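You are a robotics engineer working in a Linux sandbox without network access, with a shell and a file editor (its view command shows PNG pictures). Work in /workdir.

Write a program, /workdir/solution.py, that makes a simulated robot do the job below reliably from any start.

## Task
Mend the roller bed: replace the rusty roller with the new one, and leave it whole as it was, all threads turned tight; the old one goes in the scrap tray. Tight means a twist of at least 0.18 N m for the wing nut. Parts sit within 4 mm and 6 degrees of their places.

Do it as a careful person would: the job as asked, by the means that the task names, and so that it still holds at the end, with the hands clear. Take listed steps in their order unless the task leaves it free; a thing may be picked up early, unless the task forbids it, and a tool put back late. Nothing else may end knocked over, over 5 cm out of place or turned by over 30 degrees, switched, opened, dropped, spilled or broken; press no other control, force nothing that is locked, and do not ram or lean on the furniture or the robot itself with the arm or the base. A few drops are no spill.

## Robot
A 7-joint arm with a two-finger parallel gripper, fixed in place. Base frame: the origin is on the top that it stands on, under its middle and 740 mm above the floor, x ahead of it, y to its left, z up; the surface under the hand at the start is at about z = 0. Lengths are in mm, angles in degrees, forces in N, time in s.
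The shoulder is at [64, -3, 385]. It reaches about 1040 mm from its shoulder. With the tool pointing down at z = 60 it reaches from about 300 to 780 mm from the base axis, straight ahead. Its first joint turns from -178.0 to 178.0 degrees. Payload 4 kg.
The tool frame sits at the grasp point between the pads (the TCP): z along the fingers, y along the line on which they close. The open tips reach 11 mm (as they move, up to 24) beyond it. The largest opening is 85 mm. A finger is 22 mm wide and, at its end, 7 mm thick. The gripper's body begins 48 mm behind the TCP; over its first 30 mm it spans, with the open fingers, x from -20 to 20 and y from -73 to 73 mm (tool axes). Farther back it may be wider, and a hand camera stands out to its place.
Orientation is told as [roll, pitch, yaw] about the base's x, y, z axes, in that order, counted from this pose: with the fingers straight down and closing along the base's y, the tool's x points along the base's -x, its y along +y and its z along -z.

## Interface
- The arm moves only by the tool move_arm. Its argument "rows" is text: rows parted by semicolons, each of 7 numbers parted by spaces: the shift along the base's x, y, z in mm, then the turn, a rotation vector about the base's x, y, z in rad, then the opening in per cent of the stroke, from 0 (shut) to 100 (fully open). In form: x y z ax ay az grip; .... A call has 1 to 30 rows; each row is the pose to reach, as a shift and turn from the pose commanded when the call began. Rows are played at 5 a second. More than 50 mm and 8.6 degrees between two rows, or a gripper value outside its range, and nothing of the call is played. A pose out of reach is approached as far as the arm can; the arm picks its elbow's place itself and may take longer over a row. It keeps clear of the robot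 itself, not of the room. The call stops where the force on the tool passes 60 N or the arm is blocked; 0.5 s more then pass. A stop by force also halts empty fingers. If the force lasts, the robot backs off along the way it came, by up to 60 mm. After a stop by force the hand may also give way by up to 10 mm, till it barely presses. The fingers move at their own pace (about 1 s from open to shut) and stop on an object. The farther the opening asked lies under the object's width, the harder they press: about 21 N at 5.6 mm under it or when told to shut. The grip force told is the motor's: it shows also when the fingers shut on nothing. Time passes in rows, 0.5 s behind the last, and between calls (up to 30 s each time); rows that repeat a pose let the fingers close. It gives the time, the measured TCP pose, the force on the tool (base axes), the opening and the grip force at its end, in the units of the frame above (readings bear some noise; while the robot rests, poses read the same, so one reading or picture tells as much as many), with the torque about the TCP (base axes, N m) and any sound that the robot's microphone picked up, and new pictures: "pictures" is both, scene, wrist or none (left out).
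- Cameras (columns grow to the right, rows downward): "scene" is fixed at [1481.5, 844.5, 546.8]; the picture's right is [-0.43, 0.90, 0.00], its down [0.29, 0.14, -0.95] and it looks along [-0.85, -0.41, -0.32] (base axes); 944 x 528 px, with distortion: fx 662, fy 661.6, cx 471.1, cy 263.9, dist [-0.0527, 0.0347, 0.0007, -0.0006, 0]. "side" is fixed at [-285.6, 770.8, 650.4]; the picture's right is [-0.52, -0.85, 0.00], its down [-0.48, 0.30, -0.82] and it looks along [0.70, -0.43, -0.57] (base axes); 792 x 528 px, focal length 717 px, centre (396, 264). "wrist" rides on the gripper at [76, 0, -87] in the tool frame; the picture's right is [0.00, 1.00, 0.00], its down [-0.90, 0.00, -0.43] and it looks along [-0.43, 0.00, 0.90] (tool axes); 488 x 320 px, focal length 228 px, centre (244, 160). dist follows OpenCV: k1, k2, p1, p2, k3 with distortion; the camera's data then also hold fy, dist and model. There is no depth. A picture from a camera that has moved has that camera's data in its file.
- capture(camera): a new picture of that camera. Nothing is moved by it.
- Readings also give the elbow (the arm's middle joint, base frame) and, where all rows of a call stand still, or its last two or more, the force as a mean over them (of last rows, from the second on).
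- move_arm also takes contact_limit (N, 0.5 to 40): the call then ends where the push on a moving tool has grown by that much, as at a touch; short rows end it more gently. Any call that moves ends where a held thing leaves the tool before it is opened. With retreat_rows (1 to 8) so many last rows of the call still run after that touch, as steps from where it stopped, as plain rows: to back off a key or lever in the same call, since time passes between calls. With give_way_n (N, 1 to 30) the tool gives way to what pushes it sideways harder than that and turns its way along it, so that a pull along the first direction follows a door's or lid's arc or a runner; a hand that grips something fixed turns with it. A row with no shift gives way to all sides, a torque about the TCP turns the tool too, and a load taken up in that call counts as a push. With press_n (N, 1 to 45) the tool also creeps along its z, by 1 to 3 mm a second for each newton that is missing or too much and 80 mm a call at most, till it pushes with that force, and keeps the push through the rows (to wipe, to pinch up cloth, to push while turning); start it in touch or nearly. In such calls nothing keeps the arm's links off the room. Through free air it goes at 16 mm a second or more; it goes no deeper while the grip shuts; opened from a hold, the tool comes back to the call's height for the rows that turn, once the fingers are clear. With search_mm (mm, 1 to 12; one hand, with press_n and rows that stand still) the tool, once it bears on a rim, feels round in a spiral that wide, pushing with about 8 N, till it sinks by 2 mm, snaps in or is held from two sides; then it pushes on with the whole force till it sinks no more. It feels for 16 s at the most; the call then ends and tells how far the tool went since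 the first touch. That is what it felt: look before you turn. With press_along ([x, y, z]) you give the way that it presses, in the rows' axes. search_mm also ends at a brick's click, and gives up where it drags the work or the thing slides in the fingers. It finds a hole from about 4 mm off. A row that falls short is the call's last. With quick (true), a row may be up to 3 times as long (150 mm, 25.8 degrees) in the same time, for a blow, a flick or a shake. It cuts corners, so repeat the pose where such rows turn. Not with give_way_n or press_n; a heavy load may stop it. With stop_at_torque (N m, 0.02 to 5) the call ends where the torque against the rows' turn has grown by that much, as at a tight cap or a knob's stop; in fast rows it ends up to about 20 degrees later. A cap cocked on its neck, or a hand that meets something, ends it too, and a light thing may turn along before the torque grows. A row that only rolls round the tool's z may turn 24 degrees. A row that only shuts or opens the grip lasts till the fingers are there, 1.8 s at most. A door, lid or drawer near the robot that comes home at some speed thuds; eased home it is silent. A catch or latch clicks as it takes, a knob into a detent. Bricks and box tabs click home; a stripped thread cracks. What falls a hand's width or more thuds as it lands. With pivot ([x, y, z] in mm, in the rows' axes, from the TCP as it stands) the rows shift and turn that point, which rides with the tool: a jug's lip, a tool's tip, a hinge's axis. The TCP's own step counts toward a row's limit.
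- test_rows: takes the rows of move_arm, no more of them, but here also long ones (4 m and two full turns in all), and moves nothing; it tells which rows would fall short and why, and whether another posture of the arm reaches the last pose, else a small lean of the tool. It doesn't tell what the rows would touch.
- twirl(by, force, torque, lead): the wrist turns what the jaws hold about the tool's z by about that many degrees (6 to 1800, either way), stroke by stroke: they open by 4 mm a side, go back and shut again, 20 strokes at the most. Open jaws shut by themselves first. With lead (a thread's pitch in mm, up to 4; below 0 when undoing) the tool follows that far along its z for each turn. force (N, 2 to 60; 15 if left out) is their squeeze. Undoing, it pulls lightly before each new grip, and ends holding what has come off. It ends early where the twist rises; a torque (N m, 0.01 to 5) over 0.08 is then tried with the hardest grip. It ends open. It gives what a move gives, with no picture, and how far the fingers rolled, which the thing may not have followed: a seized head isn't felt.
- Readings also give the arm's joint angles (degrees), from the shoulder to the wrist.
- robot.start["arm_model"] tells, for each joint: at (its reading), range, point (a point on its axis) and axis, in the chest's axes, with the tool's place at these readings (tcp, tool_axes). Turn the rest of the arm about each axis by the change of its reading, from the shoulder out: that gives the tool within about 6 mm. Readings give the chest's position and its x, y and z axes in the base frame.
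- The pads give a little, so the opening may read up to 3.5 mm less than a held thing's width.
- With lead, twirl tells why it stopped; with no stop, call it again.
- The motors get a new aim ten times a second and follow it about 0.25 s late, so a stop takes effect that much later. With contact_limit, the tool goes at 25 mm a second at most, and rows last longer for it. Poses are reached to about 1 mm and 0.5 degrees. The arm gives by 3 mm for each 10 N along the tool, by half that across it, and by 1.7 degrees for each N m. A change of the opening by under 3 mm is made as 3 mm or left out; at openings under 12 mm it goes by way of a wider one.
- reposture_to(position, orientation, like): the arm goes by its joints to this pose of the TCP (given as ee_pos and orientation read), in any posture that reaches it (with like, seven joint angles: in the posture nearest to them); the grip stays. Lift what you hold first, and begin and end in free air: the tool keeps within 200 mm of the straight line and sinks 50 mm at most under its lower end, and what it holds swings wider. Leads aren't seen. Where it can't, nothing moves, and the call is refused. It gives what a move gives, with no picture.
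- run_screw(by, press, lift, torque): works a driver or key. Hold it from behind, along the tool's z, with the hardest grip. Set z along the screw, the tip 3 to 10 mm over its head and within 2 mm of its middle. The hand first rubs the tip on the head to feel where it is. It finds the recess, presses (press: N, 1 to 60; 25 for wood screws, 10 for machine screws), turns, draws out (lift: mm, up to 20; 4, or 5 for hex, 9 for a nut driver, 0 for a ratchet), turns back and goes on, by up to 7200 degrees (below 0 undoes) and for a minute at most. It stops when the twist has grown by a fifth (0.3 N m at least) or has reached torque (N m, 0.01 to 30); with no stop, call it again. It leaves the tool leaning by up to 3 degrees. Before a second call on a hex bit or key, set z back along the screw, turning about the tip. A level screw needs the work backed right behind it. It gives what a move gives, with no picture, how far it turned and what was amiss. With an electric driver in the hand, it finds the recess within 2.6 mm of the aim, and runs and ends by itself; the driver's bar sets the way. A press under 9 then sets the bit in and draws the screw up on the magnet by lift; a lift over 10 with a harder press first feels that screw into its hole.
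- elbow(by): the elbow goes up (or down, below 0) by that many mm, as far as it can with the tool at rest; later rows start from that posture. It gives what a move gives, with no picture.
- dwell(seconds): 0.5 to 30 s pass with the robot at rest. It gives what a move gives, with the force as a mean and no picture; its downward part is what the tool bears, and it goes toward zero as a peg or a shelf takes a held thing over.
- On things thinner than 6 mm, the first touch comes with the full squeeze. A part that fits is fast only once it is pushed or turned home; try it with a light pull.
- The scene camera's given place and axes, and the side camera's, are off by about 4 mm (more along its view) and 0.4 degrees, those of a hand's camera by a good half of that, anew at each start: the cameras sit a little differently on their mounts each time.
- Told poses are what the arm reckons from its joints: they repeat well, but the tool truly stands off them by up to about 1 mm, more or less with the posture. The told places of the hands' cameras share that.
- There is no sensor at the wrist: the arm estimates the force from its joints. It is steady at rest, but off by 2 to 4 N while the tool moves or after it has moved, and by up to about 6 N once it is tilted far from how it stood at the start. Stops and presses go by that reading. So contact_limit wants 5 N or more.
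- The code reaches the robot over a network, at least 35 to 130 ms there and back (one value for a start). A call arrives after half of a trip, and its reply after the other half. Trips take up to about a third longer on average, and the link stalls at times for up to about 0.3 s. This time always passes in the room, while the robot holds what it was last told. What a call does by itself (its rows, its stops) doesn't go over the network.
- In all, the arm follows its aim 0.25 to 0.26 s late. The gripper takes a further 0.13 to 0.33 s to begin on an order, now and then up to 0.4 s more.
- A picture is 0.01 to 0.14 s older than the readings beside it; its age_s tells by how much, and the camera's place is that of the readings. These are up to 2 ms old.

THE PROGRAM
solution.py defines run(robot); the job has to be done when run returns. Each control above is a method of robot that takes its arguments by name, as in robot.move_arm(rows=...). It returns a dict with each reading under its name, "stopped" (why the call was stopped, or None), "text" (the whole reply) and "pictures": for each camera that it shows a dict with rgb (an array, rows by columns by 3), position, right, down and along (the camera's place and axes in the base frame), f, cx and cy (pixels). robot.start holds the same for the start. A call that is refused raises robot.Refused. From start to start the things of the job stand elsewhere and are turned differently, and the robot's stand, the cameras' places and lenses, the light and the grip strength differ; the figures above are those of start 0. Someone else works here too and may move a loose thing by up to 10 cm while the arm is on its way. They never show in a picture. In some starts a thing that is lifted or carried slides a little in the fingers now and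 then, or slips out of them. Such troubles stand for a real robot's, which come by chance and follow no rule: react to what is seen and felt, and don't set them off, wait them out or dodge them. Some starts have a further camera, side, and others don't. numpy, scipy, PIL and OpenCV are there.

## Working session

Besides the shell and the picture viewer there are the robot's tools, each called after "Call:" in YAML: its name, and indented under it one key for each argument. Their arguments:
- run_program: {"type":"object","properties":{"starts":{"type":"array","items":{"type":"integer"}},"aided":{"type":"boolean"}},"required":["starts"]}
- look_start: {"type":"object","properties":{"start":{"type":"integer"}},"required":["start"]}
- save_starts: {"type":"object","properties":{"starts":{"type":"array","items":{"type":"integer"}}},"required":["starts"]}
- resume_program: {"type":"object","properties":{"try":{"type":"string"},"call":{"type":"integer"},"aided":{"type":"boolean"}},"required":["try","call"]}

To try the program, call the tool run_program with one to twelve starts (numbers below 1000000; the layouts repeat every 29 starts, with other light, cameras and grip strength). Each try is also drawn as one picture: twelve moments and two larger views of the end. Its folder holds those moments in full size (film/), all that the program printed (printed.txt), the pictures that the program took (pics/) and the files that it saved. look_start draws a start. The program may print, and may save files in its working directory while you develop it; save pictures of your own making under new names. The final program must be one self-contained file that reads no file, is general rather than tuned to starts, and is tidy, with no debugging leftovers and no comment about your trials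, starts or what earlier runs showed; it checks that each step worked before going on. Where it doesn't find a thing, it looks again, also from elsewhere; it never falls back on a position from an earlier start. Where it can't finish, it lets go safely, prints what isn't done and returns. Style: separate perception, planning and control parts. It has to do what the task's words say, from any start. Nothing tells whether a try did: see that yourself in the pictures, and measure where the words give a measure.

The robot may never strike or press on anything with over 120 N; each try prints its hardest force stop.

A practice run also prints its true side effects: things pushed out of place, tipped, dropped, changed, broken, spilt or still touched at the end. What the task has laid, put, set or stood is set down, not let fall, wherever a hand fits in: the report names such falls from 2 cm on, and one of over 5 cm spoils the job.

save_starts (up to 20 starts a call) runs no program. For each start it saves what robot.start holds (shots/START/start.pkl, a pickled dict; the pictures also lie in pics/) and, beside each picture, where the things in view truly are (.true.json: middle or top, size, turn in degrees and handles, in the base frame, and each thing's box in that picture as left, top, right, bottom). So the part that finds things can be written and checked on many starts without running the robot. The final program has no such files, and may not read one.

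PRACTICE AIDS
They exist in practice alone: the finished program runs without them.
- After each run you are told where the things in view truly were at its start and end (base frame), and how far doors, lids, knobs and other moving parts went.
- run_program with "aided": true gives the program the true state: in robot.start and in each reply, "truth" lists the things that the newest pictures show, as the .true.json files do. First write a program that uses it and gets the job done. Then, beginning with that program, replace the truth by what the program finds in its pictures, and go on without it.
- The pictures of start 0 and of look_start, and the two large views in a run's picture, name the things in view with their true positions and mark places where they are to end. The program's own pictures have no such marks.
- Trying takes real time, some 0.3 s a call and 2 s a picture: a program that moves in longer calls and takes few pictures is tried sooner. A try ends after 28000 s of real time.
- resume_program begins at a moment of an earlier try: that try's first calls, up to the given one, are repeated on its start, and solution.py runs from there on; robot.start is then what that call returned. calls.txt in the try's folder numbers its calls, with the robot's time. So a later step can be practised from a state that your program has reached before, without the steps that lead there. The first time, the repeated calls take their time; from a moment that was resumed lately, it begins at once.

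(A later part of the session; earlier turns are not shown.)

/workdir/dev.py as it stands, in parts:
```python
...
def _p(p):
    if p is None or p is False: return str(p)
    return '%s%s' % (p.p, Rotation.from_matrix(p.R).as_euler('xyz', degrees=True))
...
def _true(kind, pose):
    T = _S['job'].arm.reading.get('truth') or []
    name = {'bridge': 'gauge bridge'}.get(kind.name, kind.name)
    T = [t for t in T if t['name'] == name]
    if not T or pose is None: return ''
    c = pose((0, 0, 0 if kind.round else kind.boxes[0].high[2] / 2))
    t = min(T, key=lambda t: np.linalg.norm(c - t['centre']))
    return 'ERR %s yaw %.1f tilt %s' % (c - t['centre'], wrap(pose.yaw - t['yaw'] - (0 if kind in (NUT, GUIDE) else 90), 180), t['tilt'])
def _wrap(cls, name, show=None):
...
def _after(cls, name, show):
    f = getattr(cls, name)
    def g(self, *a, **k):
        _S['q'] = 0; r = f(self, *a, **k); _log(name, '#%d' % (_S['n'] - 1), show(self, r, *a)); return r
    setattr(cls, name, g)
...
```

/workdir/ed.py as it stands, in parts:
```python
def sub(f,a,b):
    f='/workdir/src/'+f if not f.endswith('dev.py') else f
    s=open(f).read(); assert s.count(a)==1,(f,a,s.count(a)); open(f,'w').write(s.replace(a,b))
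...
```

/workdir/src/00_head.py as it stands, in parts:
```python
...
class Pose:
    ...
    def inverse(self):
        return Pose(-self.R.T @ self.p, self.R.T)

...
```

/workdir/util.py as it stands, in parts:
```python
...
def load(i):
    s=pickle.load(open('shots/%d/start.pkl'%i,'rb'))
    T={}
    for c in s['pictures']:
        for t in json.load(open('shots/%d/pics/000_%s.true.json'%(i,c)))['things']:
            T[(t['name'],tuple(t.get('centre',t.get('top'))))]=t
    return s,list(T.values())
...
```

```bash
cd /workdir && cat src/10_view.py src/11_fit.py src/12_find.py
```

```text
# ======================================================================================
# Perception: pictures
# ======================================================================================

def ramp(value, low, high):
    return np.clip((value - low) / (high - low), 0.0, 1.0)


def band(value, low, high, soft):
    return ramp(value, low - soft, low) * ramp(value, high + soft, high)


def read(image, pixels):
    """Values of an image at pixels; those of its border outside it."""
    flat = pixels.reshape(-1, 2).astype(np.float32)
    padded = np.pad(flat, ((0, 1024 - len(flat) % 1024), (0, 0))).reshape(-1, 1024, 2)
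    values = cv2.remap(image, padded, None, cv2.INTER_LINEAR, borderMode=cv2.BORDER_REPLICATE)
    return values.reshape((-1,) + image.shape[2:])[:len(flat)].reshape(pixels.shape[:-1] + image.shape[2:])


class View:
    """A picture with its camera. `mount` corrects the told place of the camera.

    `cover` holds for each pixel the height up to which known things hide what lies that way.
    """

    TONES = {"white": [(0.1, 0.3, 0.6)], "yellow": [(0.5, 0.5, -1.0)], "steel": [(-0.6, 0.3, 1.0)],
             "rust": [(1.0, -0.6, -0.4), (0.0, 4.0, -4.0)], "red": [(1.0, -0.7, -0.3)]}
    OPEN, HIDDEN = -50.0, 5000.0

    def __init__(self, picture, mount=np.zeros(6)):
        self.rgb = np.asarray(picture["rgb"], np.float32) / 255
        axes = np.column_stack([picture[k] for k in ("right", "down", "along")])
        self.told = Pose(picture["position"], Rotation.from_matrix(axes).as_matrix())
        self.set_mount(mount)
        self.focal = np.array([picture["f"], picture.get("fy", picture["f"])])
        self.centre = np.array([picture["cx"], picture["cy"]]) - 0.5
        self.dist = np.array(picture["dist"], float)[:5] if "dist" in picture else None
        inside = np.full(np.subtract(self.rgb.shape[:2], 2), self.OPEN, np.float32)
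        self.cover = np.pad(inside, 1, constant_values=self.HIDDEN)
        self._tones, self._colours = {}, {}

    def set_mount(self, mount):
        self.mount, self.camera = mount, self.told.nudged(mount)

    def behind(self, boxes, wholly=False):
        """This view with boxes in the way, which hide what is not higher than they are, or else all."""
        view = copy.copy(self)
        view.cover = self.cover.copy()
        for points in sorted((box.points(5) for box in boxes), key=lambda points: points[:, 2].max()):
            top = self.HIDDEN if wholly else points[:, 2].max() + 3
            points = points[self.camera.local(points)[:, 2] > 10]
            if len(points):
                cv2.fillConvexPoly(view.cover, cv2.convexHull(np.round(self.project(points)).astype(np.int32)), top)
        view.cover = np.maximum(view.cover, self.cover)
        return view

    def project(self, points):
        """Pixels of points; those behind the camera land far outside the picture."""
        q = self.camera.local(points)
        depth = np.where(q[..., 2] > 1, q[..., 2], np.nan)
        x, y = q[..., 0] / depth, q[..., 1] / depth
        if self.dist is not None:
            k1, k2, p1, p2, k3 = self.dist
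            r2 = x * x + y * y
            gain = 1 + r2 * (k1 + r2 * (k2 + r2 * k3))
            x, y = (x * gain + 2 * p1 * x * y + p2 * (r2 + 2 * x * x),
                    y * gain + p1 * (r2 + 2 * y * y) + 2 * p2 * x * y)
        pixels = np.stack([x, y], -1) * self.focal + self.centre
        return np.clip(np.nan_to_num(pixels, nan=-1e4), -1e4, 1e4)

    def on_plane(self, pixels, z):
        """Where the rays of pixels meet a level plane."""
        xy = (np.asarray(pixels, float).reshape(-1, 2) - self.centre) / self.focal
        if self.dist is not None:
            xy = cv2.undistortPoints(xy[:, None], np.eye(3), self.dist)[:, 0]
        rays = np.column_stack([xy, np.ones(len(xy))]) @ self.camera.R.T
        return self.camera.p + rays * (z - self.camera.p[2]) / np.minimum(rays[:, 2:], -1e-3)

    def sample(self, image, points):
        return read(image, self.project(points))

    def sees(self, points):
        return self.sample(self.cover, points) < points[..., 2]

    def tone(self, name):
        """A grey picture in which things of one kind stand out bright: the least of some mixes of red, green and blue."""
        if name not in self._tones:
            self._tones[name] = np.min([self.rgb @ np.float32(weights) for weights in self.TONES[name]], 0)
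        return self._tones[name]

    def colour(self, name):
        """How well each pixel has a named colour, from 0 to 1."""
        if not self._colours:
            hue, sat, val = cv2.split(cv2.cvtColor(cv2.GaussianBlur(self.rgb, (0, 0), 0.7), cv2.COLOR_RGB2HSV))
            hue = wrap(hue)
            self._colours.update(yellow=band(hue, 36, 58, 6) * ramp(sat, 0.3, 0.45) * ramp(val, 0.2, 0.35),
                                 rust=band(hue, 8, 28, 5) * ramp(sat, 0.45, 0.58) * ramp(val, 0.1, 0.18),
                                 white=ramp(sat, 0.25, 0.15) * ramp(val, 0.45, 0.65))
        return self._colours[name].astype(np.float32)


def colour_share(views, name, points):
    """For sets of points (last but one axis), the mean of a colour in the view that shows most of it."""
    return np.max([(view.sample(view.colour(name), points) * view.sees(points)).mean(-1) for view in views], 0)


def blobs(mask, least):
    """Pixel lists (column, row) of the connected patches of a mask, largest first."""
    count, labels, stats, _ = cv2.connectedComponentsWithStats(mask.astype(np.uint8))
    order = sorted(range(1, count), key=lambda i: -stats[i, cv2.CC_STAT_AREA])
    return [np.argwhere(labels == i)[:, ::-1] for i in order if stats[i, cv2.CC_STAT_AREA] >= least]


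# ======================================================================================
# Perception: finding a shape and fitting its edges
# ======================================================================================

def climb(score, start, steps, rounds):
    """Improve a level pose (x, y, yaw) by ever finer searches around it."""
    best, steps = np.array(start, float), np.array(steps, float)
    around = grid(*[np.arange(-2, 3)] * 3)
    for _ in range(rounds):
        poses = best + around * steps
        values = score(poses) - 1e-6 * np.abs(around).sum(1)
        best, steps = poses[np.argmax(values)], steps / 2
    return best, float(values.max())


def spot(views, kind, centres, rest, count):
    """The poses near the given centres at which a thing's outline best fits the pictures.

    `rest` is the thing's pose over a level frame on the bench.
    """
    groups = [edges.moved(rest) for edges in kind.outline(np.array([0.0, 0.0, 1e5]))]
    points, outs = (np.concatenate(parts) for parts in zip(*[(edges.points, edges.outs) for edges in groups]))

    def score(poses, step, most):
        some = np.unique(np.linspace(0, len(points) - 1, most).astype(int))
        inner, outer = (placed(poses, points[some] + way * step * outs[some]) for way in (-1, 1))
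        total = 0.0
        for view in views:
            image, pixels = view.tone(groups[0].tone), view.project(inner)
            fall = read(image, pixels) - view.sample(image, outer)
            total += ((ramp(fall, 0.02, 0.15) - 0.35) * (read(view.cover, pixels) < inner[..., 2])).mean(1)
        return total

    grain = kind.grain
    steps = np.array([grain, grain, np.degrees(grain / kind.reach)])
    poses = with_yaws(centres, np.arange(0, 180 if kind.symmetric else 360, 1.5 * steps[2]))
    scores = np.concatenate([score(poses[i:i + 4000], grain, 32) for i in range(0, len(poses), 4000)])
    found = []
    while len(found) < count and scores.max() > 0:
        start = poses[np.argmax(scores)]
        scores[np.linalg.norm(poses[:, :2] - start[:2], axis=1) < 3 * grain] = 0
        start, _ = climb(lambda p: score(p, 0.6 * grain, 120), start, steps / 2, 2)
        found.append(climb(lambda p: score(p, 0.3 * grain, 120), start, steps / 4, 2)[0])
    return [Pose.flat(*pose) @ rest for pose in found]


def match_edges(view, pose, edges, span):
    """For the edge points in sight: the points, where the picture's edge lies, its normal and its strength."""
    seen = edges.moved(pose)
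    pixels = view.project(seen.points)
    run = view.project(seen.points + 0.5 * seen.runs) - pixels
    run /= np.linalg.norm(run, axis=1, keepdims=True) + 1e-9
    normal = run[:, ::-1] * (1, -1)
    normal *= np.sign(np.sum(normal * (view.project(seen.points + 0.5 * seen.outs) - pixels), 1))[:, None]
    keep = np.max([read(view.cover, pixels + k * normal) for k in (-2, 2)], 0) < seen.points[:, 2]
    pixels, run, normal = pixels[keep], run[keep], normal[keep]
    steps = np.arange(-span - 1, span + 1.1, 0.5)
    lines = pixels[:, None] + steps[:, None] * normal[:, None]
    profile = np.mean([read(view.tone(edges.tone), lines + k * run[:, None]) for k in (-0.7, 0, 0.7)], 0)
    fall, steps = profile[:, :-2] - profile[:, 2:], steps[1:-1]
    peak = 1 + np.argmax((fall * np.exp(-0.5 * (steps / span) ** 2))[:, 1:-1], 1)
    before, top, after = (fall[np.arange(len(peak)), peak + k] for k in (-1, 0, 1))
    offset = steps[peak] + np.clip(0.25 * (after - before) / np.maximum(2 * top - before - after, 1e-6), -0.5, 0.5)
    return edges.points[keep], pixels + offset[:, None] * normal, normal, ramp(top, 0.015, 0.08)


def fit_edges(views, outline, pose, slack, spans=(8, 4, 2), mount_slack=None):
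    """Refine a pose, and on request the camera mount that the views share, by the thing's edges.

    `outline(eye)` gives the thing's Edges; the slacks are the expected errors along and about each axis.
    Returns the pose and how well the pictures bear it out, from 0 to 1.
    """
    scale = np.r_[slack, np.zeros(6) if mount_slack is None else mount_slack]
    free, state, mount = np.flatnonzero(scale), np.zeros(12), views[0].mount

    def apply(values):
        for view in views if mount_slack is not None else ():
            view.set_mount(mount + values[6:])
        return pose.nudged(values[:6])

    def misses(values):
        at = apply(values)
        return np.concatenate([np.sum((view.project(at(points)) - found) * normal, 1)
                               for view, (points, found, normal, _) in matches])

    for span in spans:
        at = apply(state)
        matches = [(view, match_edges(view, at, edges, span))
                   for view in views for edges in outline(at.local(view.camera.p)) if len(edges.points)]
        matches = [(view, match) for view, match in matches if len(match[0]) >= 5]
        if len(matches) < 2:
            return at, 0.0
        strength = np.concatenate([match[3] for _, match in matches])
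        for tolerance in (span / 2, span / 4, span / 4):
            miss = misses(state)
            slopes = np.column_stack([(misses(state + 0.01 * np.eye(12)[i]) - miss) / 0.01 for i in free])
            weighted = slopes.T * strength / (1 + (miss / tolerance) ** 2) ** 2
            prior = scale[free] ** -2.0
            state[free] -= np.linalg.solve(weighted @ slopes + np.diag(prior), weighted @ miss + prior * state[free])
    borne_out = (np.abs(misses(state)) < 1.3) & (strength > 0.25)
    groups = np.split(borne_out, np.cumsum([len(match[0]) for _, match in matches])[:-1])
    return apply(state), float(np.mean([group.mean() for group in groups]))


# ======================================================================================
# Perception: the things of the job
# ======================================================================================

SURE, CLEAR = 0.68, 0.85     # qualities of a fit: enough to go by, and enough to look no further
MOUNT_SLACK = (2.5, 2.5, 2.5, 0.3, 0.3, 0.3)


def spot_bed(views):
    """Rough poses that the whole bed may have, the likeliest first, from its bridge and guides."""
    bridge = grid([-9, 9], np.linspace(-80, 80, 9), [BRIDGE_TOP - 4])
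    beside = grid([-45, 45], np.linspace(-60, 60, 4), [BRIDGE_TOP + 12])
    along = np.r_[np.linspace(-142, -40, 5), np.linspace(40, 142, 5)]
    guides = grid(along, [-RAIL_Y, RAIL_Y], [GUIDE_TOP - 3])
    outside = np.r_[grid(along, [-RAIL_Y - 30, RAIL_Y + 30], [GUIDE_TOP]),
                    grid([-170, 170], [-RAIL_Y, RAIL_Y], [GUIDE_TOP])]

    def score(view, poses):
        def share(name, points):
            return colour_share([view], name, placed(poses, points))
        return (share("yellow", bridge) + share("white", guides)
                - 0.3 * share("yellow", beside) - 0.5 * share("white", outside)) / 2

    found = []
    for view in views:
        for blob in blobs(view.colour("yellow") > 0.5, 60)[:4]:
            centre = view.on_plane(blob, BRIDGE_TOP - 5).mean(0)
            if 200 < np.hypot(*centre[:2]) < 1000:
                poses = with_yaws(disc(centre, 60, 12), np.arange(0, 180, 5))
                start = poses[np.argmax(score(view, poses))]
                found.append(climb(lambda p: score(view, p), start, (6, 6, 2.5), 4))
    found.sort(key=lambda f: -f[1])
    return [Pose.flat(*pose) for pose, quality in found if quality > 0.45]


def find_bed(view):
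    """The bed's pose in one view from above, or None."""
    for rough in spot_bed([view]):
        pose, quality = fit_edges([view], bed_outline, rough, (10, 10, 3, 0, 0, 5), spans=(8, 6, 4, 2))
        if quality > 0.5:
            return pose.at_height(0)
    return None


def calibrate(views, bed):
    """The bed's exact pose and the hand camera's mount, from views of the bed from several sides."""
    bed, quality = fit_edges(views, bed_outline, bed, (5, 5, 1, 0, 0, 2), mount_slack=MOUNT_SLACK)
    if quality < 0.55:
        raise Trouble("the bed does not look as it should")
    return bed, views[0].mount


def find_rusty_slot(views, bed):
    """Where along the bed the rusty roller lies."""
    tops = np.array([grid(x + np.array([-8, 0, 8]), np.linspace(-60, 60, 9), [SLOT_Z + 17]) for x in SLOTS_X])
    rust = colour_share(views, "rust", bed(tops))
    if rust.max() < 0.3:
        raise Trouble("no roller of the bed looks rusty")
    return SLOTS_X[int(np.argmax(rust))]


def find_wings(view, seat):
    """The way in which the wings of a nut on its stud point."""
    yaws = np.arange(0.0, 180.0, 3.0)
    poses = with_yaws(seat.p[None], yaws)
    wings, beside = (placed(poses, grid([-17, -15, -13, 13, 15, 17], across, [seat.p[2] + NUT_SIZE[2] - 1]))
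                     for across in ([-0.7, 0.7], [-5, 5]))
    image = -view.tone("yellow")
    contrast = np.abs(view.sample(image, wings).reshape(len(yaws), 6, 2).mean(2)
                      - view.sample(image, beside).reshape(len(yaws), 6, 2).mean(2)).mean(1)
    return float(yaws[np.argmax(contrast)])


@dataclass
class Sighting:
    """How a thing may lie, and how well the pictures bear that out."""
    quality: float
    kind: Kind
    pose: Pose


def lying_slack(kind):
    """How far off a thing that lies somewhere may be from a first guess."""
    return (8, 8, 6, 0, 2, 5) if kind.round else (8, 8, 0.5, 0, 0, 8)


def sightings(views, kind, centre, radius, rest=Pose(), slack=None, count=4):
    """How a thing may lie within a radius of a point, the likeliest first."""
    guesses = spot(views[:3], kind, disc(centre, radius, 1.25 * kind.grain), rest.raised(kind.lying_z), count)
    fits = [fit_edges(views, kind.outline, guess, slack or lying_slack(kind), (10, 6, 4, 2) if slack else (6, 4, 2))
            for guess in guesses]
    return sorted((Sighting(quality, kind, pose) for pose, quality in fits), key=lambda seen: -seen.quality)


def search(views, kind, centre, radius):
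    """The pose of a thing that stands on the bench within a radius of a point, or None."""
    return next((seen.pose for seen in sightings(views, kind, centre, radius) if seen.quality > SURE), None)


def search_fallen(views, kind, centre, radius):
    """The likeliest Sighting, or None, of a part that may lie anyhow: upright or on its side, on the bench or on things."""
    if kind is NUT:
        rests, slack = [Pose((0, 0, z)) for z in (8, 54, 82, 112)], (8, 8, 5, 0, 0, 8)
    else:
        rests = [Pose((0, 0, z), turn("y", pitch)) for z, pitch in
                 ((0, 0), (30, 0), (60, 0), (25, -11), (25, 11), (45, -22), (45, 22), (65, -11), (65, 11))]
        slack = (10, 10, 15, 0 if kind.round else 6, 10, 8)
    best, most = None, 0.0
    for raised, way in itertools.product((False, True), [kind] + TOPPLED.get(kind, [])):
        for guess in [(rest, slack, 2) for rest in rests] if raised else [()]:
            for seen in sightings(views, way, centre, radius, *guess)[:1]:
                merit = seen.quality - 0.06 * raised - 0.06 * (way is not kind)
                if merit > most:
                    best, most = seen, merit
        if best and best.quality > CLEAR:
            break
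    return best


def recheck(views, kind, pose):
    """The exact pose of a thing that should lie about here, or None if it does not."""
    pose, quality = fit_edges(views, kind.outline, pose, lying_slack(kind))
    return pose if quality > SURE else None


def find_in_hand(view, tool, kind, hold):
    """The pose of a held thing in the tool's frame, where it may have slid from `hold`; None if unclear.

    A nut is too small to show its height or tilt, so only its place and turn are fitted.
    """
    if kind is NUT:
        slack, starts = (3, 0.5, 0, 0, 0, 10), [hold.turned("z", wrap(hold.yaw, 180) + yaw) for yaw in (0, -22, 22)]
    else:
        slack = (5, 0.5, 3, 0, 4, 0.7)
        starts = [Pose((along, 0, down), turn("y", tilt)) @ hold
                  for tilt, along, down in itertools.product((0, -8, 8, -16, 16), (0, -5, 5, -10, 10), (0, 6))]
    best, most = None, SURE
    for start in starts:
        pose, quality = fit_edges([view], kind.outline, tool @ start, slack)
        if quality > most:
            best, most = tool.inverse() @ pose, quality
        if most > CLEAR:
            break
    return best


class Bench:
    """A map of the bench top around the bed: how far it reaches and where it was seen bare."""

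    CELL, REACH = 4.0, 520.0

    def __init__(self, views, bed):
        self.corner = bed.p[:2] - self.REACH
        offsets = np.arange(0, 2 * self.REACH, self.CELL)
        points = grid(self.corner[0] + offsets, self.corner[1] + offsets, [0]).reshape(len(offsets), -1, 3)
        points = points.transpose(1, 0, 2)
        bare = np.zeros(points.shape[:2], bool)
        guides = bed(grid([-110, -80, -50, 50, 80, 110], [-RAIL_Y, RAIL_Y], [GUIDE_TOP]))
        for view in views:
            if view.sees(guides).sum() >= 3:
                white = np.median(view.sample(view.rgb, guides[view.sees(guides)]), 0)
                red, green, blue = np.moveaxis(view.sample(cv2.blur(view.rgb, (3, 3)), points) / white + 0.01, -1, 0)
                warmth = np.log(red / blue)
                bare |= view.sees(points) & (warmth > 0.14) & (warmth < 0.65) & (red > green) & (red > 0.08) & (red < 0.7)
        self.bare = ndimage.binary_closing(ndimage.binary_opening(bare, iterations=2), iterations=2)
        patches = blobs(self.bare, 300)
        if not patches:
            raise Trouble("no free bench is in sight")
        self.top = np.zeros(bare.shape, np.uint8)
        cv2.fillConvexPoly(self.top, cv2.convexHull(np.concatenate(patches).astype(np.int32)), 1)

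    def cells(self, points):
        return (points[..., :2] - self.corner) / self.CELL

    def distance_map(self, inside):
        """For each cell, how far it lies within a region."""
        return (ndimage.distance_transform_edt(np.pad(inside, 1))[1:-1, 1:-1] * self.CELL - self.CELL / 2).astype(np.float32)

    def room_map(self, boxes):
        """For each cell, how far it lies from the boxes, seen from above."""
        free = np.ones(self.top.shape, np.uint8)
        for box in boxes:
            cv2.fillConvexPoly(free, cv2.convexHull(np.round(self.cells(box.points())).astype(np.int32)), 0)
        return self.distance_map(free)
```

```bash
cd /workdir && cat dev.py dev_drop.py build.sh ed.py lib.py t18.py
```

```text
# ---- development logging ----
import time as _time, pickle as _pickle, traceback as _tb
np.set_printoptions(precision=1, suppress=True, linewidth=220)
_L = open('log.txt', 'w'); _S = dict(depth=0, n=0, job=None, looks=[], ev=[])
def _log(*a): print('  ' * _S['depth'] + ' '.join(str(x) for x in a), file=_L, flush=True)
def _p(p):
    if p is None or p is False: return str(p)
    return '%s%s' % (p.p, Rotation.from_matrix(p.R).as_euler('xyz', degrees=True))
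def _h(h): return 'None' if h is None else '%s%s' % (h.p, Rotation.from_matrix(TOOL_DOWN.T @ turn('z', 180) @ h.R).as_rotvec(degrees=True))
_note = Arm.note
def _note2(self, r):
    _note(self, r); _S['n'] += 1
    if _S['n'] > 1 and (r['stopped'] or r.get('sounds') or r.get('sound')):
        _log('#%d t%.0f' % (_S['n'] - 1, r['t']), self.pose.p, 'F', r['force'], 'Tz', self.twist, 'w', self.width, (r['stopped'] or '')[:110], r.get('sounds') or r.get('sound') or '')
Arm.note = _note2
_play = Arm.play
def _play2(self, *a, **k):
    r = _play(self, *a, **k)
    if not r and not self.reading['stopped']: _log('SHORT #%d' % (_S['n'] - 1), _p(self.pose), self.reading['text'][:420].replace('\n', ' | '))
    return r
Arm.play = _play2
_look = Arm.look
def _look2(self):
    v = _look(self); w = _S['job'].worker
    _S['looks'].append(dict(n=_S['n'] - 1, pic={k: x for k, x in self.reading['pictures']['wrist'].items() if k != 'rgb'}, mount=self.mount, tool=(self.pose.p, self.pose.R), width=self.width,
        truth=self.reading.get('truth'), held=w.held and w.held.kind.name, hold=w.held and (w.hold.p, w.hold.R)))
    return v
Arm.look = _look2
def _true(kind, pose):
    T = _S['job'].arm.reading.get('truth') or []
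    name = {'bridge': 'gauge bridge'}.get(kind.name, kind.name)
    T = [t for t in T if t['name'] == name]
    if not T or pose is None: return ''
    c = pose((0, 0, 0 if kind.round else kind.boxes[0].high[2] / 2))
    t = min(T, key=lambda t: np.linalg.norm(c - t['centre']))
    return 'ERR %s yaw %.1f tilt %s' % (c - t['centre'], wrap(pose.yaw - t['yaw'] - (0 if kind in (NUT, GUIDE) else 90), 180), t['tilt'])
def _wrap(cls, name, show=None):
    f = getattr(cls, name)
    def g(self, *a, **k):
        th = [x for x in a if isinstance(x, Thing)]
        _log('>', name, th[0].kind.name if th else '', '#%d' % (_S['n'] - 1)); _S['depth'] += 1
        if name in ('locate',): _S['ev'].append('locate %s #%d' % (th[0].kind.name, _S['n'] - 1))
        try:
            r = f(self, *a, **k)
            if show: _log('=', show(self, r, *a))
            return r
        except Exception as e:
            _log('!', repr(e)); raise
        finally: _S['depth'] -= 1
    setattr(cls, name, g)
def _after(cls, name, show):
    f = getattr(cls, name)
    def g(self, *a, **k):
        _S['q'] = 0; r = f(self, *a, **k); _log(name, '#%d' % (_S['n'] - 1), show(self, r, *a)); return r
    setattr(cls, name, g)
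_fit = fit_edges
def fit_edges(*a, **k):
    r = _fit(*a, **k); _S['q'] = max(r[1], _S.get('q', 0)); return r
_after(Worker, 'inspect', lambda s, r: '%s q%.2f %s %s' % (r, _S['q'], _h(s.hold), _true(s.held.kind, s.arm.pose @ s.hold)))
_after(Worker, 'still_there', lambda s, r, t, g, d: '%s q%.2f %s %s' % (r, _S['q'], _p(g.pose), _true(t.kind, g.pose)))
_after(Worker, 'sits_well', lambda s, r, t: '%s q%.2f %s' % (r, _S['q'], _true(t.kind, t.seat)))
_after(NutTurner, 'rises', lambda s, r: '%s %s' % (r, s.arm.pose.p))
_after(NutTurner, 'grip', lambda s, r: '%s w%s' % (s.arm.pose.p - s.nut.seat.p, s.arm.width))
for _n in ('take', 'park', 'let_go', 'lift'): _wrap(Worker, _n)
_wrap(Worker, 'insert', lambda s, r, *a: r)
_wrap(Worker, 'locate', lambda s, r, t: '%s %s' % (_p(t.pose), _true(t.kind, t.pose)))
for _n in ('undo', 'put_on', 'tighten'): _wrap(NutTurner, _n, lambda s, r: r)
for _n in ('remove', 'scrap', 'fit', 'fasten'): _wrap(Job, _n, lambda s, r, t: r)
_wrap(Job, 'survey', lambda s, r: '%s mount %s\n' % (_p(s.world.bed), s.arm.mount) + '\n'.join('    %s %s -> %s' % (t.kind.name, _p(t.pose), _p(t.parking)) for t in s.world.things))
_ch = Worker.check_hold
def _ch2(self):
    try: _ch(self)
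    except Dropped as e:
        _S['ev'].append('DROP %s #%d z%.0f' % (str(e)[4:16], _S['n'] - 1, self.arm.pose.p[2])); raise
Worker.check_hold = _ch2
def run(robot):
    _S['job'] = Job(robot)
    try: _S['job'].run()
    except Exception: print(_tb.format_exc()[-700:])
    print('; '.join(_S['ev']), 'calls', _S['n'], 't', _S['job'].arm.reading['t'])
    _pickle.dump(_S['looks'], open('looks.pkl', 'wb'))

# ---- induced drops (development) ----
_R = np.random.default_rng(); _D = dict(left=None, who=None, count={})
_follow = Arm.follow
def _follow2(self, poses, **k):
    w = _S['job'].worker; poses = list(poses)
    if w.held is None or 'stop_at_torque' in k:
        if w.held is None: _D['who'] = None
        return _follow(self, poses, **k)
    if _D['who'] is not w.held:
        _D['who'] = w.held; n = _D['count'].get(w.held, 0)
        _D['left'] = _R.uniform(0, 400) if _R.random() < CHANCE and n < MOST and w.held.kind.name in WHICH else 1e9
    at = self.aim
    for i, p in enumerate(poses):
        d = at.distance(p)
        if d > _D['left']:
            _follow(self, poses[:i] + [at.toward(p, _D['left'] / d)], **k)
            _D['count'][w.held] = _D['count'].get(w.held, 0) + 1; _D['left'] = 1e9
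            self.opening = self.width + 14
            rest = poses[i:i + 3]; rest = rest if rest[-1].p[2] >= self.aim.p[2] - 1 else [self.aim]
            _follow(self, rest); self.play([self.STILL] * 2); self.set_opening(0)
            return False
        _D['left'] -= d; at = p
    return _follow(self, poses, **k)
Arm.follow = _follow2
#!/bin/bash
cd /workdir; if [ "$1" = dev ]; then cat src/*.py dev.py > solution.py; else cat src/*.py > solution.py; fi
python3 -m pyflakes solution.py 2>/dev/null; python3 -c "import ast;ast.parse(open('solution.py').read())"; wc -l solution.py
def sub(f,a,b):
    f='/workdir/src/'+f if not f.endswith('dev.py') else f
    s=open(f).read(); assert s.count(a)==1,(f,a,s.count(a)); open(f,'w').write(s.replace(a,b))
def between(f,start,end,new):
    f='/workdir/src/'+f if not f.endswith('dev.py') else f
    s=open(f).read(); a=s.index(start); b=s.index(end,a+1) if end else len(s); open(f,'w').write(s[:a]+new+s[b:])
import glob,pickle,numpy as np,cv2,time,util,mont
exec(''.join(open(f).read() for f in sorted(glob.glob('/workdir/src/*.py'))),globals())
def surveys():
    for f in sorted(glob.glob('/workdir/runs/01[34]_start*/survey.pkl')):
        yield int(f.split('start')[1].split('/')[0]),pickle.load(open(f,'rb'))
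def tr(T,name): return [t for t in T if t['name']==name]
def draw(view,pose,outline,k=2,col=(0,0,255),im=None):
    if im is None: im=cv2.resize(np.asarray(view.picture['rgb'])[...,::-1].copy(),None,fx=k,fy=k,interpolation=cv2.INTER_CUBIC)
    for e in outline(pose.local(view.camera.p)):
        for u in view.project(pose(e.points)):
            cv2.circle(im,tuple(np.round(((u+.5)*k-.5)*16).astype(int).tolist()),12,col,-1,cv2.LINE_AA,4)
    return im
def sview(d,mount=np.zeros(6)):
    T=tool_pose(d['reading'])
    return View(d['pic'],mount).behind(moved(finger_boxes(d['reading']['gripper_width']),T),True)
import os
def fitted():
    if os.path.exists('/workdir/v/fitted.pkl'): F=pickle.load(open('/workdir/v/fitted.pkl','rb'))
    else: F={}
    for i,S in surveys():
        if i not in F:
            vs=[sview(d) for d in S['data']]
            r1,q1=fit_edges(vs[:1],bed_outline,spot_bed(vs[:1])[0],(10,10,0,0,0,5))
            p,q=fit_edges(vs,bed_outline,r1,(5,5,1,.2,.2,2),mount_slack=(2.5,2.5,2.5,.3,.3,.3))
            F[i]=(p.p,p.R,vs[0].mount); pickle.dump(F,open('/workdir/v/fitted.pkl','wb'))
        T=util.load(i)[1]+[t for d in S['data'] for t in d['truth']]; p=Pose(*F[i][:2])
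        if p.local(tr(T,'rusty roller')[0]['centre'])[0]<0: p=p@Pose.flat(0,0,180)
        yield i,S,[sview(d,F[i][2]) for d in S['data']],p,T
def looks(run):
    d=glob.glob('/workdir/runs/%s*'%run)[0]
    L=pickle.load(open(d+'/looks.pkl','rb'))
    F=sorted(glob.glob(d+'/pics/*_wrist.png'),key=lambda f:int(os.path.basename(f).split('_')[0]))
    F=[f for f in F if not os.path.basename(f).startswith('000')]
    F=F[len(F)-len(L):] if len(F)>len(L) else F
    for l,f in zip(L,F):
        l['file']=f; l['T']=Pose(*l['tool'])
    return {l['n']:l for l in L}
def lview(l,mask=True,mount=None):
    pic=dict(l['pic'],rgb=cv2.imread(l['file'])[...,::-1])
    v=View(pic,l['mount'] if mount is None else mount); v.picture=pic
    return v.behind(moved(finger_boxes(l['width']),l['T']),True) if mask else v
from t10 import *
for k in (NUT,GUIDE,BRIDGE):
    for tk in TOPPLED[k][:1]: print(k.name,[tipping_cost(tk,usual_hold(tk,f)) for f in (0,180)],[round(min(b.points()[:,2].min() for b in moved(hand_boxes(tk.width+7),tipping_hold(tk,usual_hold(tk,f)).inverse())),1) for f in (0,180)])
ims=[]
for i in range(int(sys.argv[1]),29,2):
    w=world_of(i)
    for th in w.things[:5]: th.parking=plan_waiting(w,th)
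    for th in w.things[:5]: th.pose=th.parking
    s=''; ex=[]
    for th in (w.things[0],w.things[2],w.things[3]):
        k=th.kind; tk=TOPPLED[k][0]; t0=time.time(); th.kind=tk
        best=None
        g=plan_grip(w,th,lambda h:tipping_cost(tk,h))
        h=g.hold if g and tipping_cost(tk,g.hold)<np.inf else usual_hold(tk)
        hold=tipping_hold(tk,h); P=plan_parking(w,th,k,th.pose@tk.standing,[(0,hold)]); th.kind=k
        if P is None: s+=' | NONE %.0fs'%(time.time()-t0); continue
        T=P@hold.inverse(); s+=' | %s d%.0f wa%.0f dir%.0f %.0fs'%('ok' if g and h is g.hold else 'turn' if g else 'NOGRIP',P.distance(th.pose),wrist_angle(T),wrap(np.degrees(np.arctan2(T.R[1,2],T.R[0,2]))-bearing(T.backed(309).p)),time.time()-t0)
    print(i,s,flush=True)
```

```bash
cd /workdir && cat t10.py && python3 - <<'E'
import json,glob
d=sorted(glob.glob('runs/*'))
print(d[-12:])
E
ls runs/016_start0 | head -20; python3 - <<'E'
import pickle
s=pickle.load(open('/workdir/shots/0/start.pkl','rb'))
print(s.keys()); print(s['arm_model'])
E
```

```text
from lib import *
import sys
np.set_printoptions(precision=0,suppress=True,linewidth=200)
class FakeBench(Bench):
    def __init__(s,bed):
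        s.corner=bed.p[:2]-s.REACH; o=np.arange(0,2*s.REACH,s.CELL)
        P=bed.local(grid(s.corner[0]+o,s.corner[1]+o,[0]).reshape(len(o),-1,3).transpose(1,0,2))
        s.bare=(P[...,1]>-200)&(P[...,1]<420)&(abs(P[...,0])<480); s.top=s.bare.astype(np.uint8)
def world_of(i):
    T=util.load(i)[1]
    if i+29<40: T+=util.load(i+29)[1]
    for k,S in SV.items():
        if k==i: T+=[t for d in S['data'] for t in d['truth']]
    b=tr(T,'gauge bridge')[0]; bed=Pose.flat(*b['centre'][:2],b['yaw']); t=tr(T,'bed scrap')[0]
    if bed.local(t['top'])[0]<0: bed=bed.turned('z',180)
    w=World(); w.bed=bed; w.bench=FakeBench(bed); w.fixed+=moved(FRAME_BOXES,bed)+moved(REST_BOXES,bed@Pose.flat(-235,20,90))
    for x in (-96,-32,96): w.fixed+=moved(ROLLER_BOXES,bed@Pose.flat(x,0,90,47))
    for l in tr(T,'leaflet')[:1]: w.fixed+=moved(LEAFLET_BOXES,Pose.flat(*l['centre'][:2],l['yaw'])@Pose((0,-96.5,0)))
    def seated(k,p): p=bed@p; return Thing(k,p,p)
    r=(tr(T,'new roller') or [dict(centre=bed((-235,20,27)),yaw=bed.yaw)])[0]
    w.things=[seated(GUIDE,Pose((0,y,54))) for y in(-95,95)]+[seated(BRIDGE,Pose.flat(0,0,90,82))]+[seated(NUT,Pose((0,y,112))) for y in(-95,95)]+[seated(RUSTY_ROLLER,Pose.flat(32,0,90,47)),Thing(NEW_ROLLER,Pose.flat(*r['centre'][:2],r['yaw']+90,r['centre'][2])),Thing(TRAY,Pose.flat(*t['top'][:2],t['yaw']+90))]
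    return w
SV=dict(surveys())
def plot(w,extra=[]):
    im=np.full((380,560,3),255,np.uint8); f=lambda P:((w.bed.local(P)[:,:2]*(1,-1)+(560,500))/2).astype(np.int32)
    cv2.line(im,(0,350),(560,350),(0,0,0))
    for b in w.boxes(): cv2.polylines(im,[cv2.convexHull(f(b.points()))],True,(120,120,120))
    for b in extra: cv2.polylines(im,[cv2.convexHull(f(b.points()))],True,(0,0,255))
    return im
if __name__=='__main__':
  ims=[]
  for i in range(29):
    w=world_of(i); t0=time.time()
    try:
        for th in w.things[:5]: th.parking=plan_waiting(w,th)
        t1=time.time()
        for th in w.things[:5]: th.pose=th.parking
        rusty,new,tray=w.things[5:]
        g=plan_grip(w,rusty,lambda h:plan_scrapping(w,rusty,h,tray)[0]); sp=plan_scrapping(w,rusty,g.hold,tray)[1]; rusty.pose=sp; st=sp@g.hold.inverse()
        g2=plan_grip(w,new,lambda h:plan_setting(w,new,h,rusty.seat)[0])
        lean=lambda t:round(np.degrees(np.arccos(min(1,-t.R[2,2]))))
        print(i,'scrap lean',lean(g.tool),lean(st),'drop',round(sp.p[2]-23),'| new lean',lean(g2.tool),g2.hold.p,g2.opening,round(hand_cost(g2.tool,g2.opening,w.obstacles(new))),plan_setting(w,new,g2.hold,rusty.seat)[0],round(t1-t0,1),round(time.time()-t1,1))
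        ims.append(plot(w,[b for th in w.things[:5] for b in th.boxes]+moved(finger_boxes(48)[1:],g2.tool)))
    except Exception as e: print(i,'FAIL',repr(e)); ims.append(plot(w))
  mont.mont(ims,6,330,'v/a.png',list(range(29)))
['runs/018_start10', 'runs/018_start11', 'runs/018_start12', 'runs/018_start13', 'runs/018_start14', 'runs/018_start15', 'runs/018_start16', 'runs/018_start17', 'runs/018_start5', 'runs/018_start9', 'runs/019_start0', 'runs/020_start5']
calls.txt
film
film.png
log.txt
looks.pkl
pics
printed.txt
solution.py
dict_keys(['stopped', 'text', 't', 'ee_pos', 'orientation', 'force', 'wrist_torque', 'gripper_width', 'grip_force', 'joint angles', 'elbow', 'chest position', 'chest axes', 'pictures', 'arm_model'])
{'at': [53.11, 29.19, 4.81, 79.8, -2.46, 71.12, 131.88], 'range': [[-175.0, 175.0], [-126.0, 126.0], [-175.0, 175.0], [2.0, 145.0], [-175.0, 175.0], [-117.0, 117.0], [-175.0, 175.0]], 'point': [[60.0, 0.0, -128.3], [64.3, -3.2, 0.0], [131.0, 75.0, 183.7], [187.8, 161.3, 367.1], [314.7, 312.3, 299.4], [381.5, 387.0, 265.1], [381.4, 387.0, 97.6]], 'axis': [[0.0, 0.0, 1.0], [-0.7998, 0.6003, 0.0], [-0.2928, -0.3901, -0.873], [-0.753, 0.6567, -0.0409], [-0.6318, -0.7043, 0.3237], [-0.7444, 0.6677, -0.0004], [-0.0001, 0.0004, 1.0]], 'slides': [False, False, False, False, False, False, False], 'tcp': [381.4, 387.0, -44.4], 'tool_axes': [[-1.0, 0.0001, -0.0001], [0.0001, 1.0, -0.0004], [0.0001, -0.0004, -1.0]]}
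```

```bash
cd /workdir && python3 - <<'E'
from ed import *
sub('/workdir/dev.py',"_after(Worker, 'sits_well', lambda s, r, t: '%s q%.2f %s' % (r, _S['q'], _true(t.kind, t.seat)))",
"_wrap(Worker, 'see_again', lambda s, r, t: 'q%.2f %s %s' % (_S['q'], t.seat and _p(t.seat.inverse() @ r), _true(t.kind, r)))")
sub('/workdir/dev.py',"for _n in ('take', 'park', 'let_go', 'lift'): _wrap(Worker, _n)","for _n in ('take', 'park', 'let_go', 'lift', 'stand_up', 'back_off'): _wrap(Worker, _n)")
sub('/workdir/dev.py',"_wrap(Worker, 'locate', lambda s, r, t: '%s %s' % (_p(t.pose), _true(t.kind, t.pose)))","_wrap(Worker, 'locate', lambda s, r, t: '%s %s %s' % ('TOPPLED' if t.kind.upright else '', _p(t.pose), _true(t.kind, t.pose)))")
sub('/workdir/dev.py',"for _n in ('undo', 'put_on', 'tighten'):","for _n in ('undo', 'put_on', 'tighten', 'felt_on_stud', 'reach', 'bring'):")
sub('/workdir/dev.py',"for _n in ('remove', 'scrap', 'fit', 'fasten'): _wrap(Job, _n, lambda s, r, t: r)","for _n in ('remove', 'scrap', 'fit', 'fasten', 'lay_in_tray'): _wrap(Job, _n)")
sub('/workdir/dev.py',"except Dropped as e:","except Lost as e:")
sub('/workdir/dev.py',"        if name in ('locate',): _S['ev'].append('locate %s #%d' % (th[0].kind.name, _S['n'] - 1))","        if name in ('locate', 'stand_up'): _S['ev'].append('%s %s #%d' % (name, th[0].kind.name, _S['n'] - 1))\n        if name == 'back_off': _S['ev'].append('back #%d' % (_S['n'] - 1))\n        _S['q'] = 0")
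sub('/workdir/dev.py',"    T = [t for t in T if t['name'] == name]","    if kind.upright: kind, pose = kind.upright, pose @ kind.standing\n    T = [t for t in T if t['name'] == name]")
E
./build.sh dev
```

```text
1980 solution.py
```

Call:
run_program:
  starts: [0,2,5,9]
  aided: true

```text
start 0: the program ran to its end; ended at 629 s after 374 calls; force stops 0; side effects: none; picture: runs/021_start0/film.png
truly, at the start (base frame, mm): roller middle [546.0, 380.0, 47.0], turned 180.0 degrees; roller middle [482.0, 380.0, 47.0], turned 180.0 degrees; new roller middle [683.0, 360.0, 27.0], turned 180.0 degrees; roller middle [354.0, 380.0, 47.0], turned 180.0 degrees; side guide middle [450.0, 475.0, 68.0], turned -180.0 degrees; side guide middle [450.0, 285.0, 68.0], turned -180.0 degrees; gauge bridge middle [450.0, 380.0, 97.0], turned -180.0 degrees; wing nut middle [450.0, 475.0, 123.0], turned -180.0 degrees; wing nut middle [450.0, 285.0, 123.0], turned -180.0 degrees; rusty roller middle [418.0, 380.0, 47.0], turned 180.0 degrees; bed scrap top [128.0, 301.0, 4.0], turned -178.0 degrees; scrap tray middle [128.0, 301.0, 20.0], turned -178.0 degrees; leaflet middle [530.0, 53.0, 133.0], turned -178.0 degrees
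truly, at the end (base frame, mm): roller middle [546.0, 380.0, 47.0], turned 180.0 degrees; roller middle [482.0, 380.0, 47.0], turned 180.0 degrees; new roller middle [417.0, 381.0, 47.0], turned 180.0 degrees; roller middle [354.0, 380.0, 47.0], turned 180.0 degrees; side guide middle [450.0, 475.0, 68.0], turned 180.0 degrees; side guide middle [450.0, 285.0, 68.0], turned 180.0 degrees; gauge bridge middle [246.0, 400.0, 16.0], turned 2.0 degrees; wing nut middle [519.0, 528.0, 11.0], turned -90.0 degrees; wing nut middle [605.0, 184.0, 11.0], turned 179.0 degrees; rusty roller middle [133.0, 302.0, 23.0], turned -178.0 degrees; bed scrap top [128.0, 301.0, 4.0], turned -178.0 degrees; scrap tray middle [128.0, 301.0, 20.0], turned -178.0 degrees
Stopped: there is no room to stand the bridge up. Not done: put back the bridge; turn a wing nut on and tight; turn a wing nut on and tight.
DROP bridge is no #341 z170; back #341; locate bridge #343; stand_up bridge #352; back #372 calls 375 t 628.7

start 2: the program ran to its end; ended at 950 s after 544 calls; force stops 0; side effects: none; picture: runs/021_start2/film.png
truly, at the start (base frame, mm): roller middle [655.0, -188.0, 47.0], turned 135.0 degrees; roller middle [610.0, -143.0, 47.0], turned 135.0 degrees; new roller middle [737.0, -298.0, 27.0], turned 135.0 degrees; roller middle [519.0, -52.0, 47.0], turned 135.0 degrees; side guide middle [654.0, -53.0, 68.0], turned 135.0 degrees; side guide middle [520.0, -187.0, 68.0], turned 135.0 degrees; gauge bridge middle [587.0, -120.0, 97.0], turned 135.0 degrees; wing nut middle [654.0, -53.0, 123.0], turned 135.0 degrees; wing nut middle [520.0, -187.0, 123.0], turned 135.0 degrees; rusty roller middle [564.0, -97.0, 47.0], turned 135.0 degrees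; bed scrap top [323.0, 165.0, 4.0], turned 134.0 degrees; leaflet middle [327.0, -231.0, 133.0], turned 142.0 degrees
truly, at the end (base frame, mm): roller middle [655.0, -188.0, 47.0], turned 135.0 degrees; roller middle [610.0, -143.0, 47.0], turned 135.0 degrees; new roller middle [566.0, -97.0, 47.0], turned 135.0 degrees; roller middle [519.0, -52.0, 47.0], turned 135.0 degrees; side guide middle [654.0, -52.0, 68.0], turned 135.0 degrees; side guide middle [521.0, -187.0, 68.0], turned 135.0 degrees; gauge bridge middle [588.0, -120.0, 97.0], turned 135.0 degrees; wing nut middle [654.0, -53.0, 123.0], turned -164.0 degrees; wing nut middle [520.0, -187.0, 123.0], turned -162.0 degrees; rusty roller middle [323.0, 165.0, 23.0], turned 134.0 degrees; bed scrap top [323.0, 165.0, 4.0], turned 134.0 degrees; leaflet middle [327.0, -231.0, 133.0], turned 142.0 degrees
The roller bed is mended.
back #542 calls 545 t 950.1

start 5: the program ran to its end; ended at 776 s after 451 calls; force stops 0; side effects: none; picture: runs/021_start5/film.png
truly, at the start (base frame, mm): roller middle [271.0, 371.0, 47.0], turned 45.0 degrees; roller middle [317.0, 416.0, 47.0], turned 45.0 degrees; new roller middle [161.0, 288.0, 27.0], turned 45.0 degrees; roller middle [407.0, 506.0, 47.0], turned 45.0 degrees; side guide middle [407.0, 371.0, 68.0], turned 45.0 degrees; side guide middle [272.0, 506.0, 68.0], turned 45.0 degrees; gauge bridge middle [339.0, 438.0, 97.0], turned 45.0 degrees; wing nut middle [407.0, 371.0, 123.0], turned 45.0 degrees; wing nut middle [272.0, 506.0, 123.0], turned 45.0 degrees; rusty roller middle [362.0, 461.0, 47.0], turned 45.0 degrees; bed scrap top [498.0, 649.0, 4.0], turned 44.0 degrees
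truly, at the end (base frame, mm): roller middle [271.0, 371.0, 47.0], turned 45.0 degrees; roller middle [317.0, 416.0, 47.0], turned 45.0 degrees; new roller middle [362.0, 462.0, 47.0], turned 45.0 degrees; roller middle [407.0, 506.0, 47.0], turned 45.0 degrees; side guide middle [312.0, 195.0, 12.0], turned 46.0 degrees; side guide middle [248.0, 604.0, 14.0], turned 53.0 degrees; gauge bridge middle [0.0, 371.0, 15.0], turned 112.0 degrees; wing nut middle [487.0, 363.0, 11.0], turned 113.0 degrees; wing nut middle [-81.0, 427.0, 11.0], turned 22.0 degrees; rusty roller middle [501.0, 651.0, 23.0], turned 44.0 degrees; bed scrap top [498.0, 649.0, 4.0], turned 44.0 degrees
Stopped: the side guide is not where it should be. Not done: put back a side guide; put back a side guide; put back the bridge; turn a wing nut on and tight; turn a wing nut on and tight.
DROP side guide i #294 z65; back #294; locate side guide #296; stand_up side guide #305; back #312; locate side guide #313; stand_up side guide #322; back #329; locate side guide #330; stand_up side guide #339; back #346; locate side guide #347; stand_up side guide #356; back #363; locate side guide #364; stand_up side guide #373; back #380; locate side guide #381; stand_up side guide #390; back #397; locate side guide #398; stand_up side guide #407; back #414; locate side guide #415; stand_up side guide #424; back #431; locate side guide #432; stand_up side guide #441; back #448; back #449 calls 452 t 776.3

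start 9: the program ran to its end; ended at 1052 s after 414 calls; force stops 0; side effects: none; picture: runs/021_start9/film.png
truly, at the start (base frame, mm): roller middle [454.0, -80.0, 47.0], turned 0.0 degrees; roller middle [518.0, -80.0, 47.0], turned 0.0 degrees; new roller middle [477.0, 92.0, 19.0], turned -106.0 degrees; roller middle [646.0, -80.0, 47.0], turned 0.0 degrees; side guide middle [550.0, -175.0, 68.0], turned 0.0 degrees; side guide middle [550.0, 15.0, 68.0], turned 0.0 degrees; gauge bridge middle [550.0, -80.0, 97.0], turned 0.0 degrees; wing nut middle [550.0, -175.0, 123.0], turned 0.0 degrees; wing nut middle [550.0, 15.0, 123.0], turned 0.0 degrees; rusty roller middle [582.0, -80.0, 47.0], turned 0.0 degrees; bed scrap top [934.0, 35.0, 4.0], turned 18.0 degrees
truly, at the end (base frame, mm): roller middle [454.0, -80.0, 47.0], turned 0.0 degrees; roller middle [518.0, -80.0, 47.0], turned 0.0 degrees; new roller middle [477.0, 92.0, 19.0], turned -106.0 degrees; roller middle [646.0, -80.0, 47.0], turned 0.0 degrees; side guide middle [753.0, -76.0, 14.0], turned -90.0 degrees; side guide middle [658.0, 123.0, 14.0], turned -8.0 degrees; gauge bridge middle [266.0, -181.0, 15.0], turned 68.0 degrees; wing nut middle [545.0, -260.0, 11.0], turned 0.0 degrees; wing nut middle [617.0, 76.0, 11.0], turned -91.0 degrees; rusty roller middle [299.0, 181.0, 19.0], turned 18.0 degrees; bed scrap top [934.0, 35.0, 4.0], turned 18.0 degrees; leaflet middle [601.0, 289.0, 133.0], turned 3.0 degrees
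Stopped: the rusty roller is not where it should be. Not done: lay the rusty roller in the scrap tray; fit the new roller; put back a side guide; put back a side guide; put back the bridge; turn a wing nut on and tight; turn a wing nut on and tight.
back #257; back #277; locate rusty roller #278; back #293; locate rusty roller #294; back #310; locate rusty roller #311; back #327; locate rusty roller #328; back #343; locate rusty roller #344; back #360; locate rusty roller #361; back #377; locate rusty roller #378; back #394; locate rusty roller #395; back #411; back #412 calls 415 t 1052.0
```

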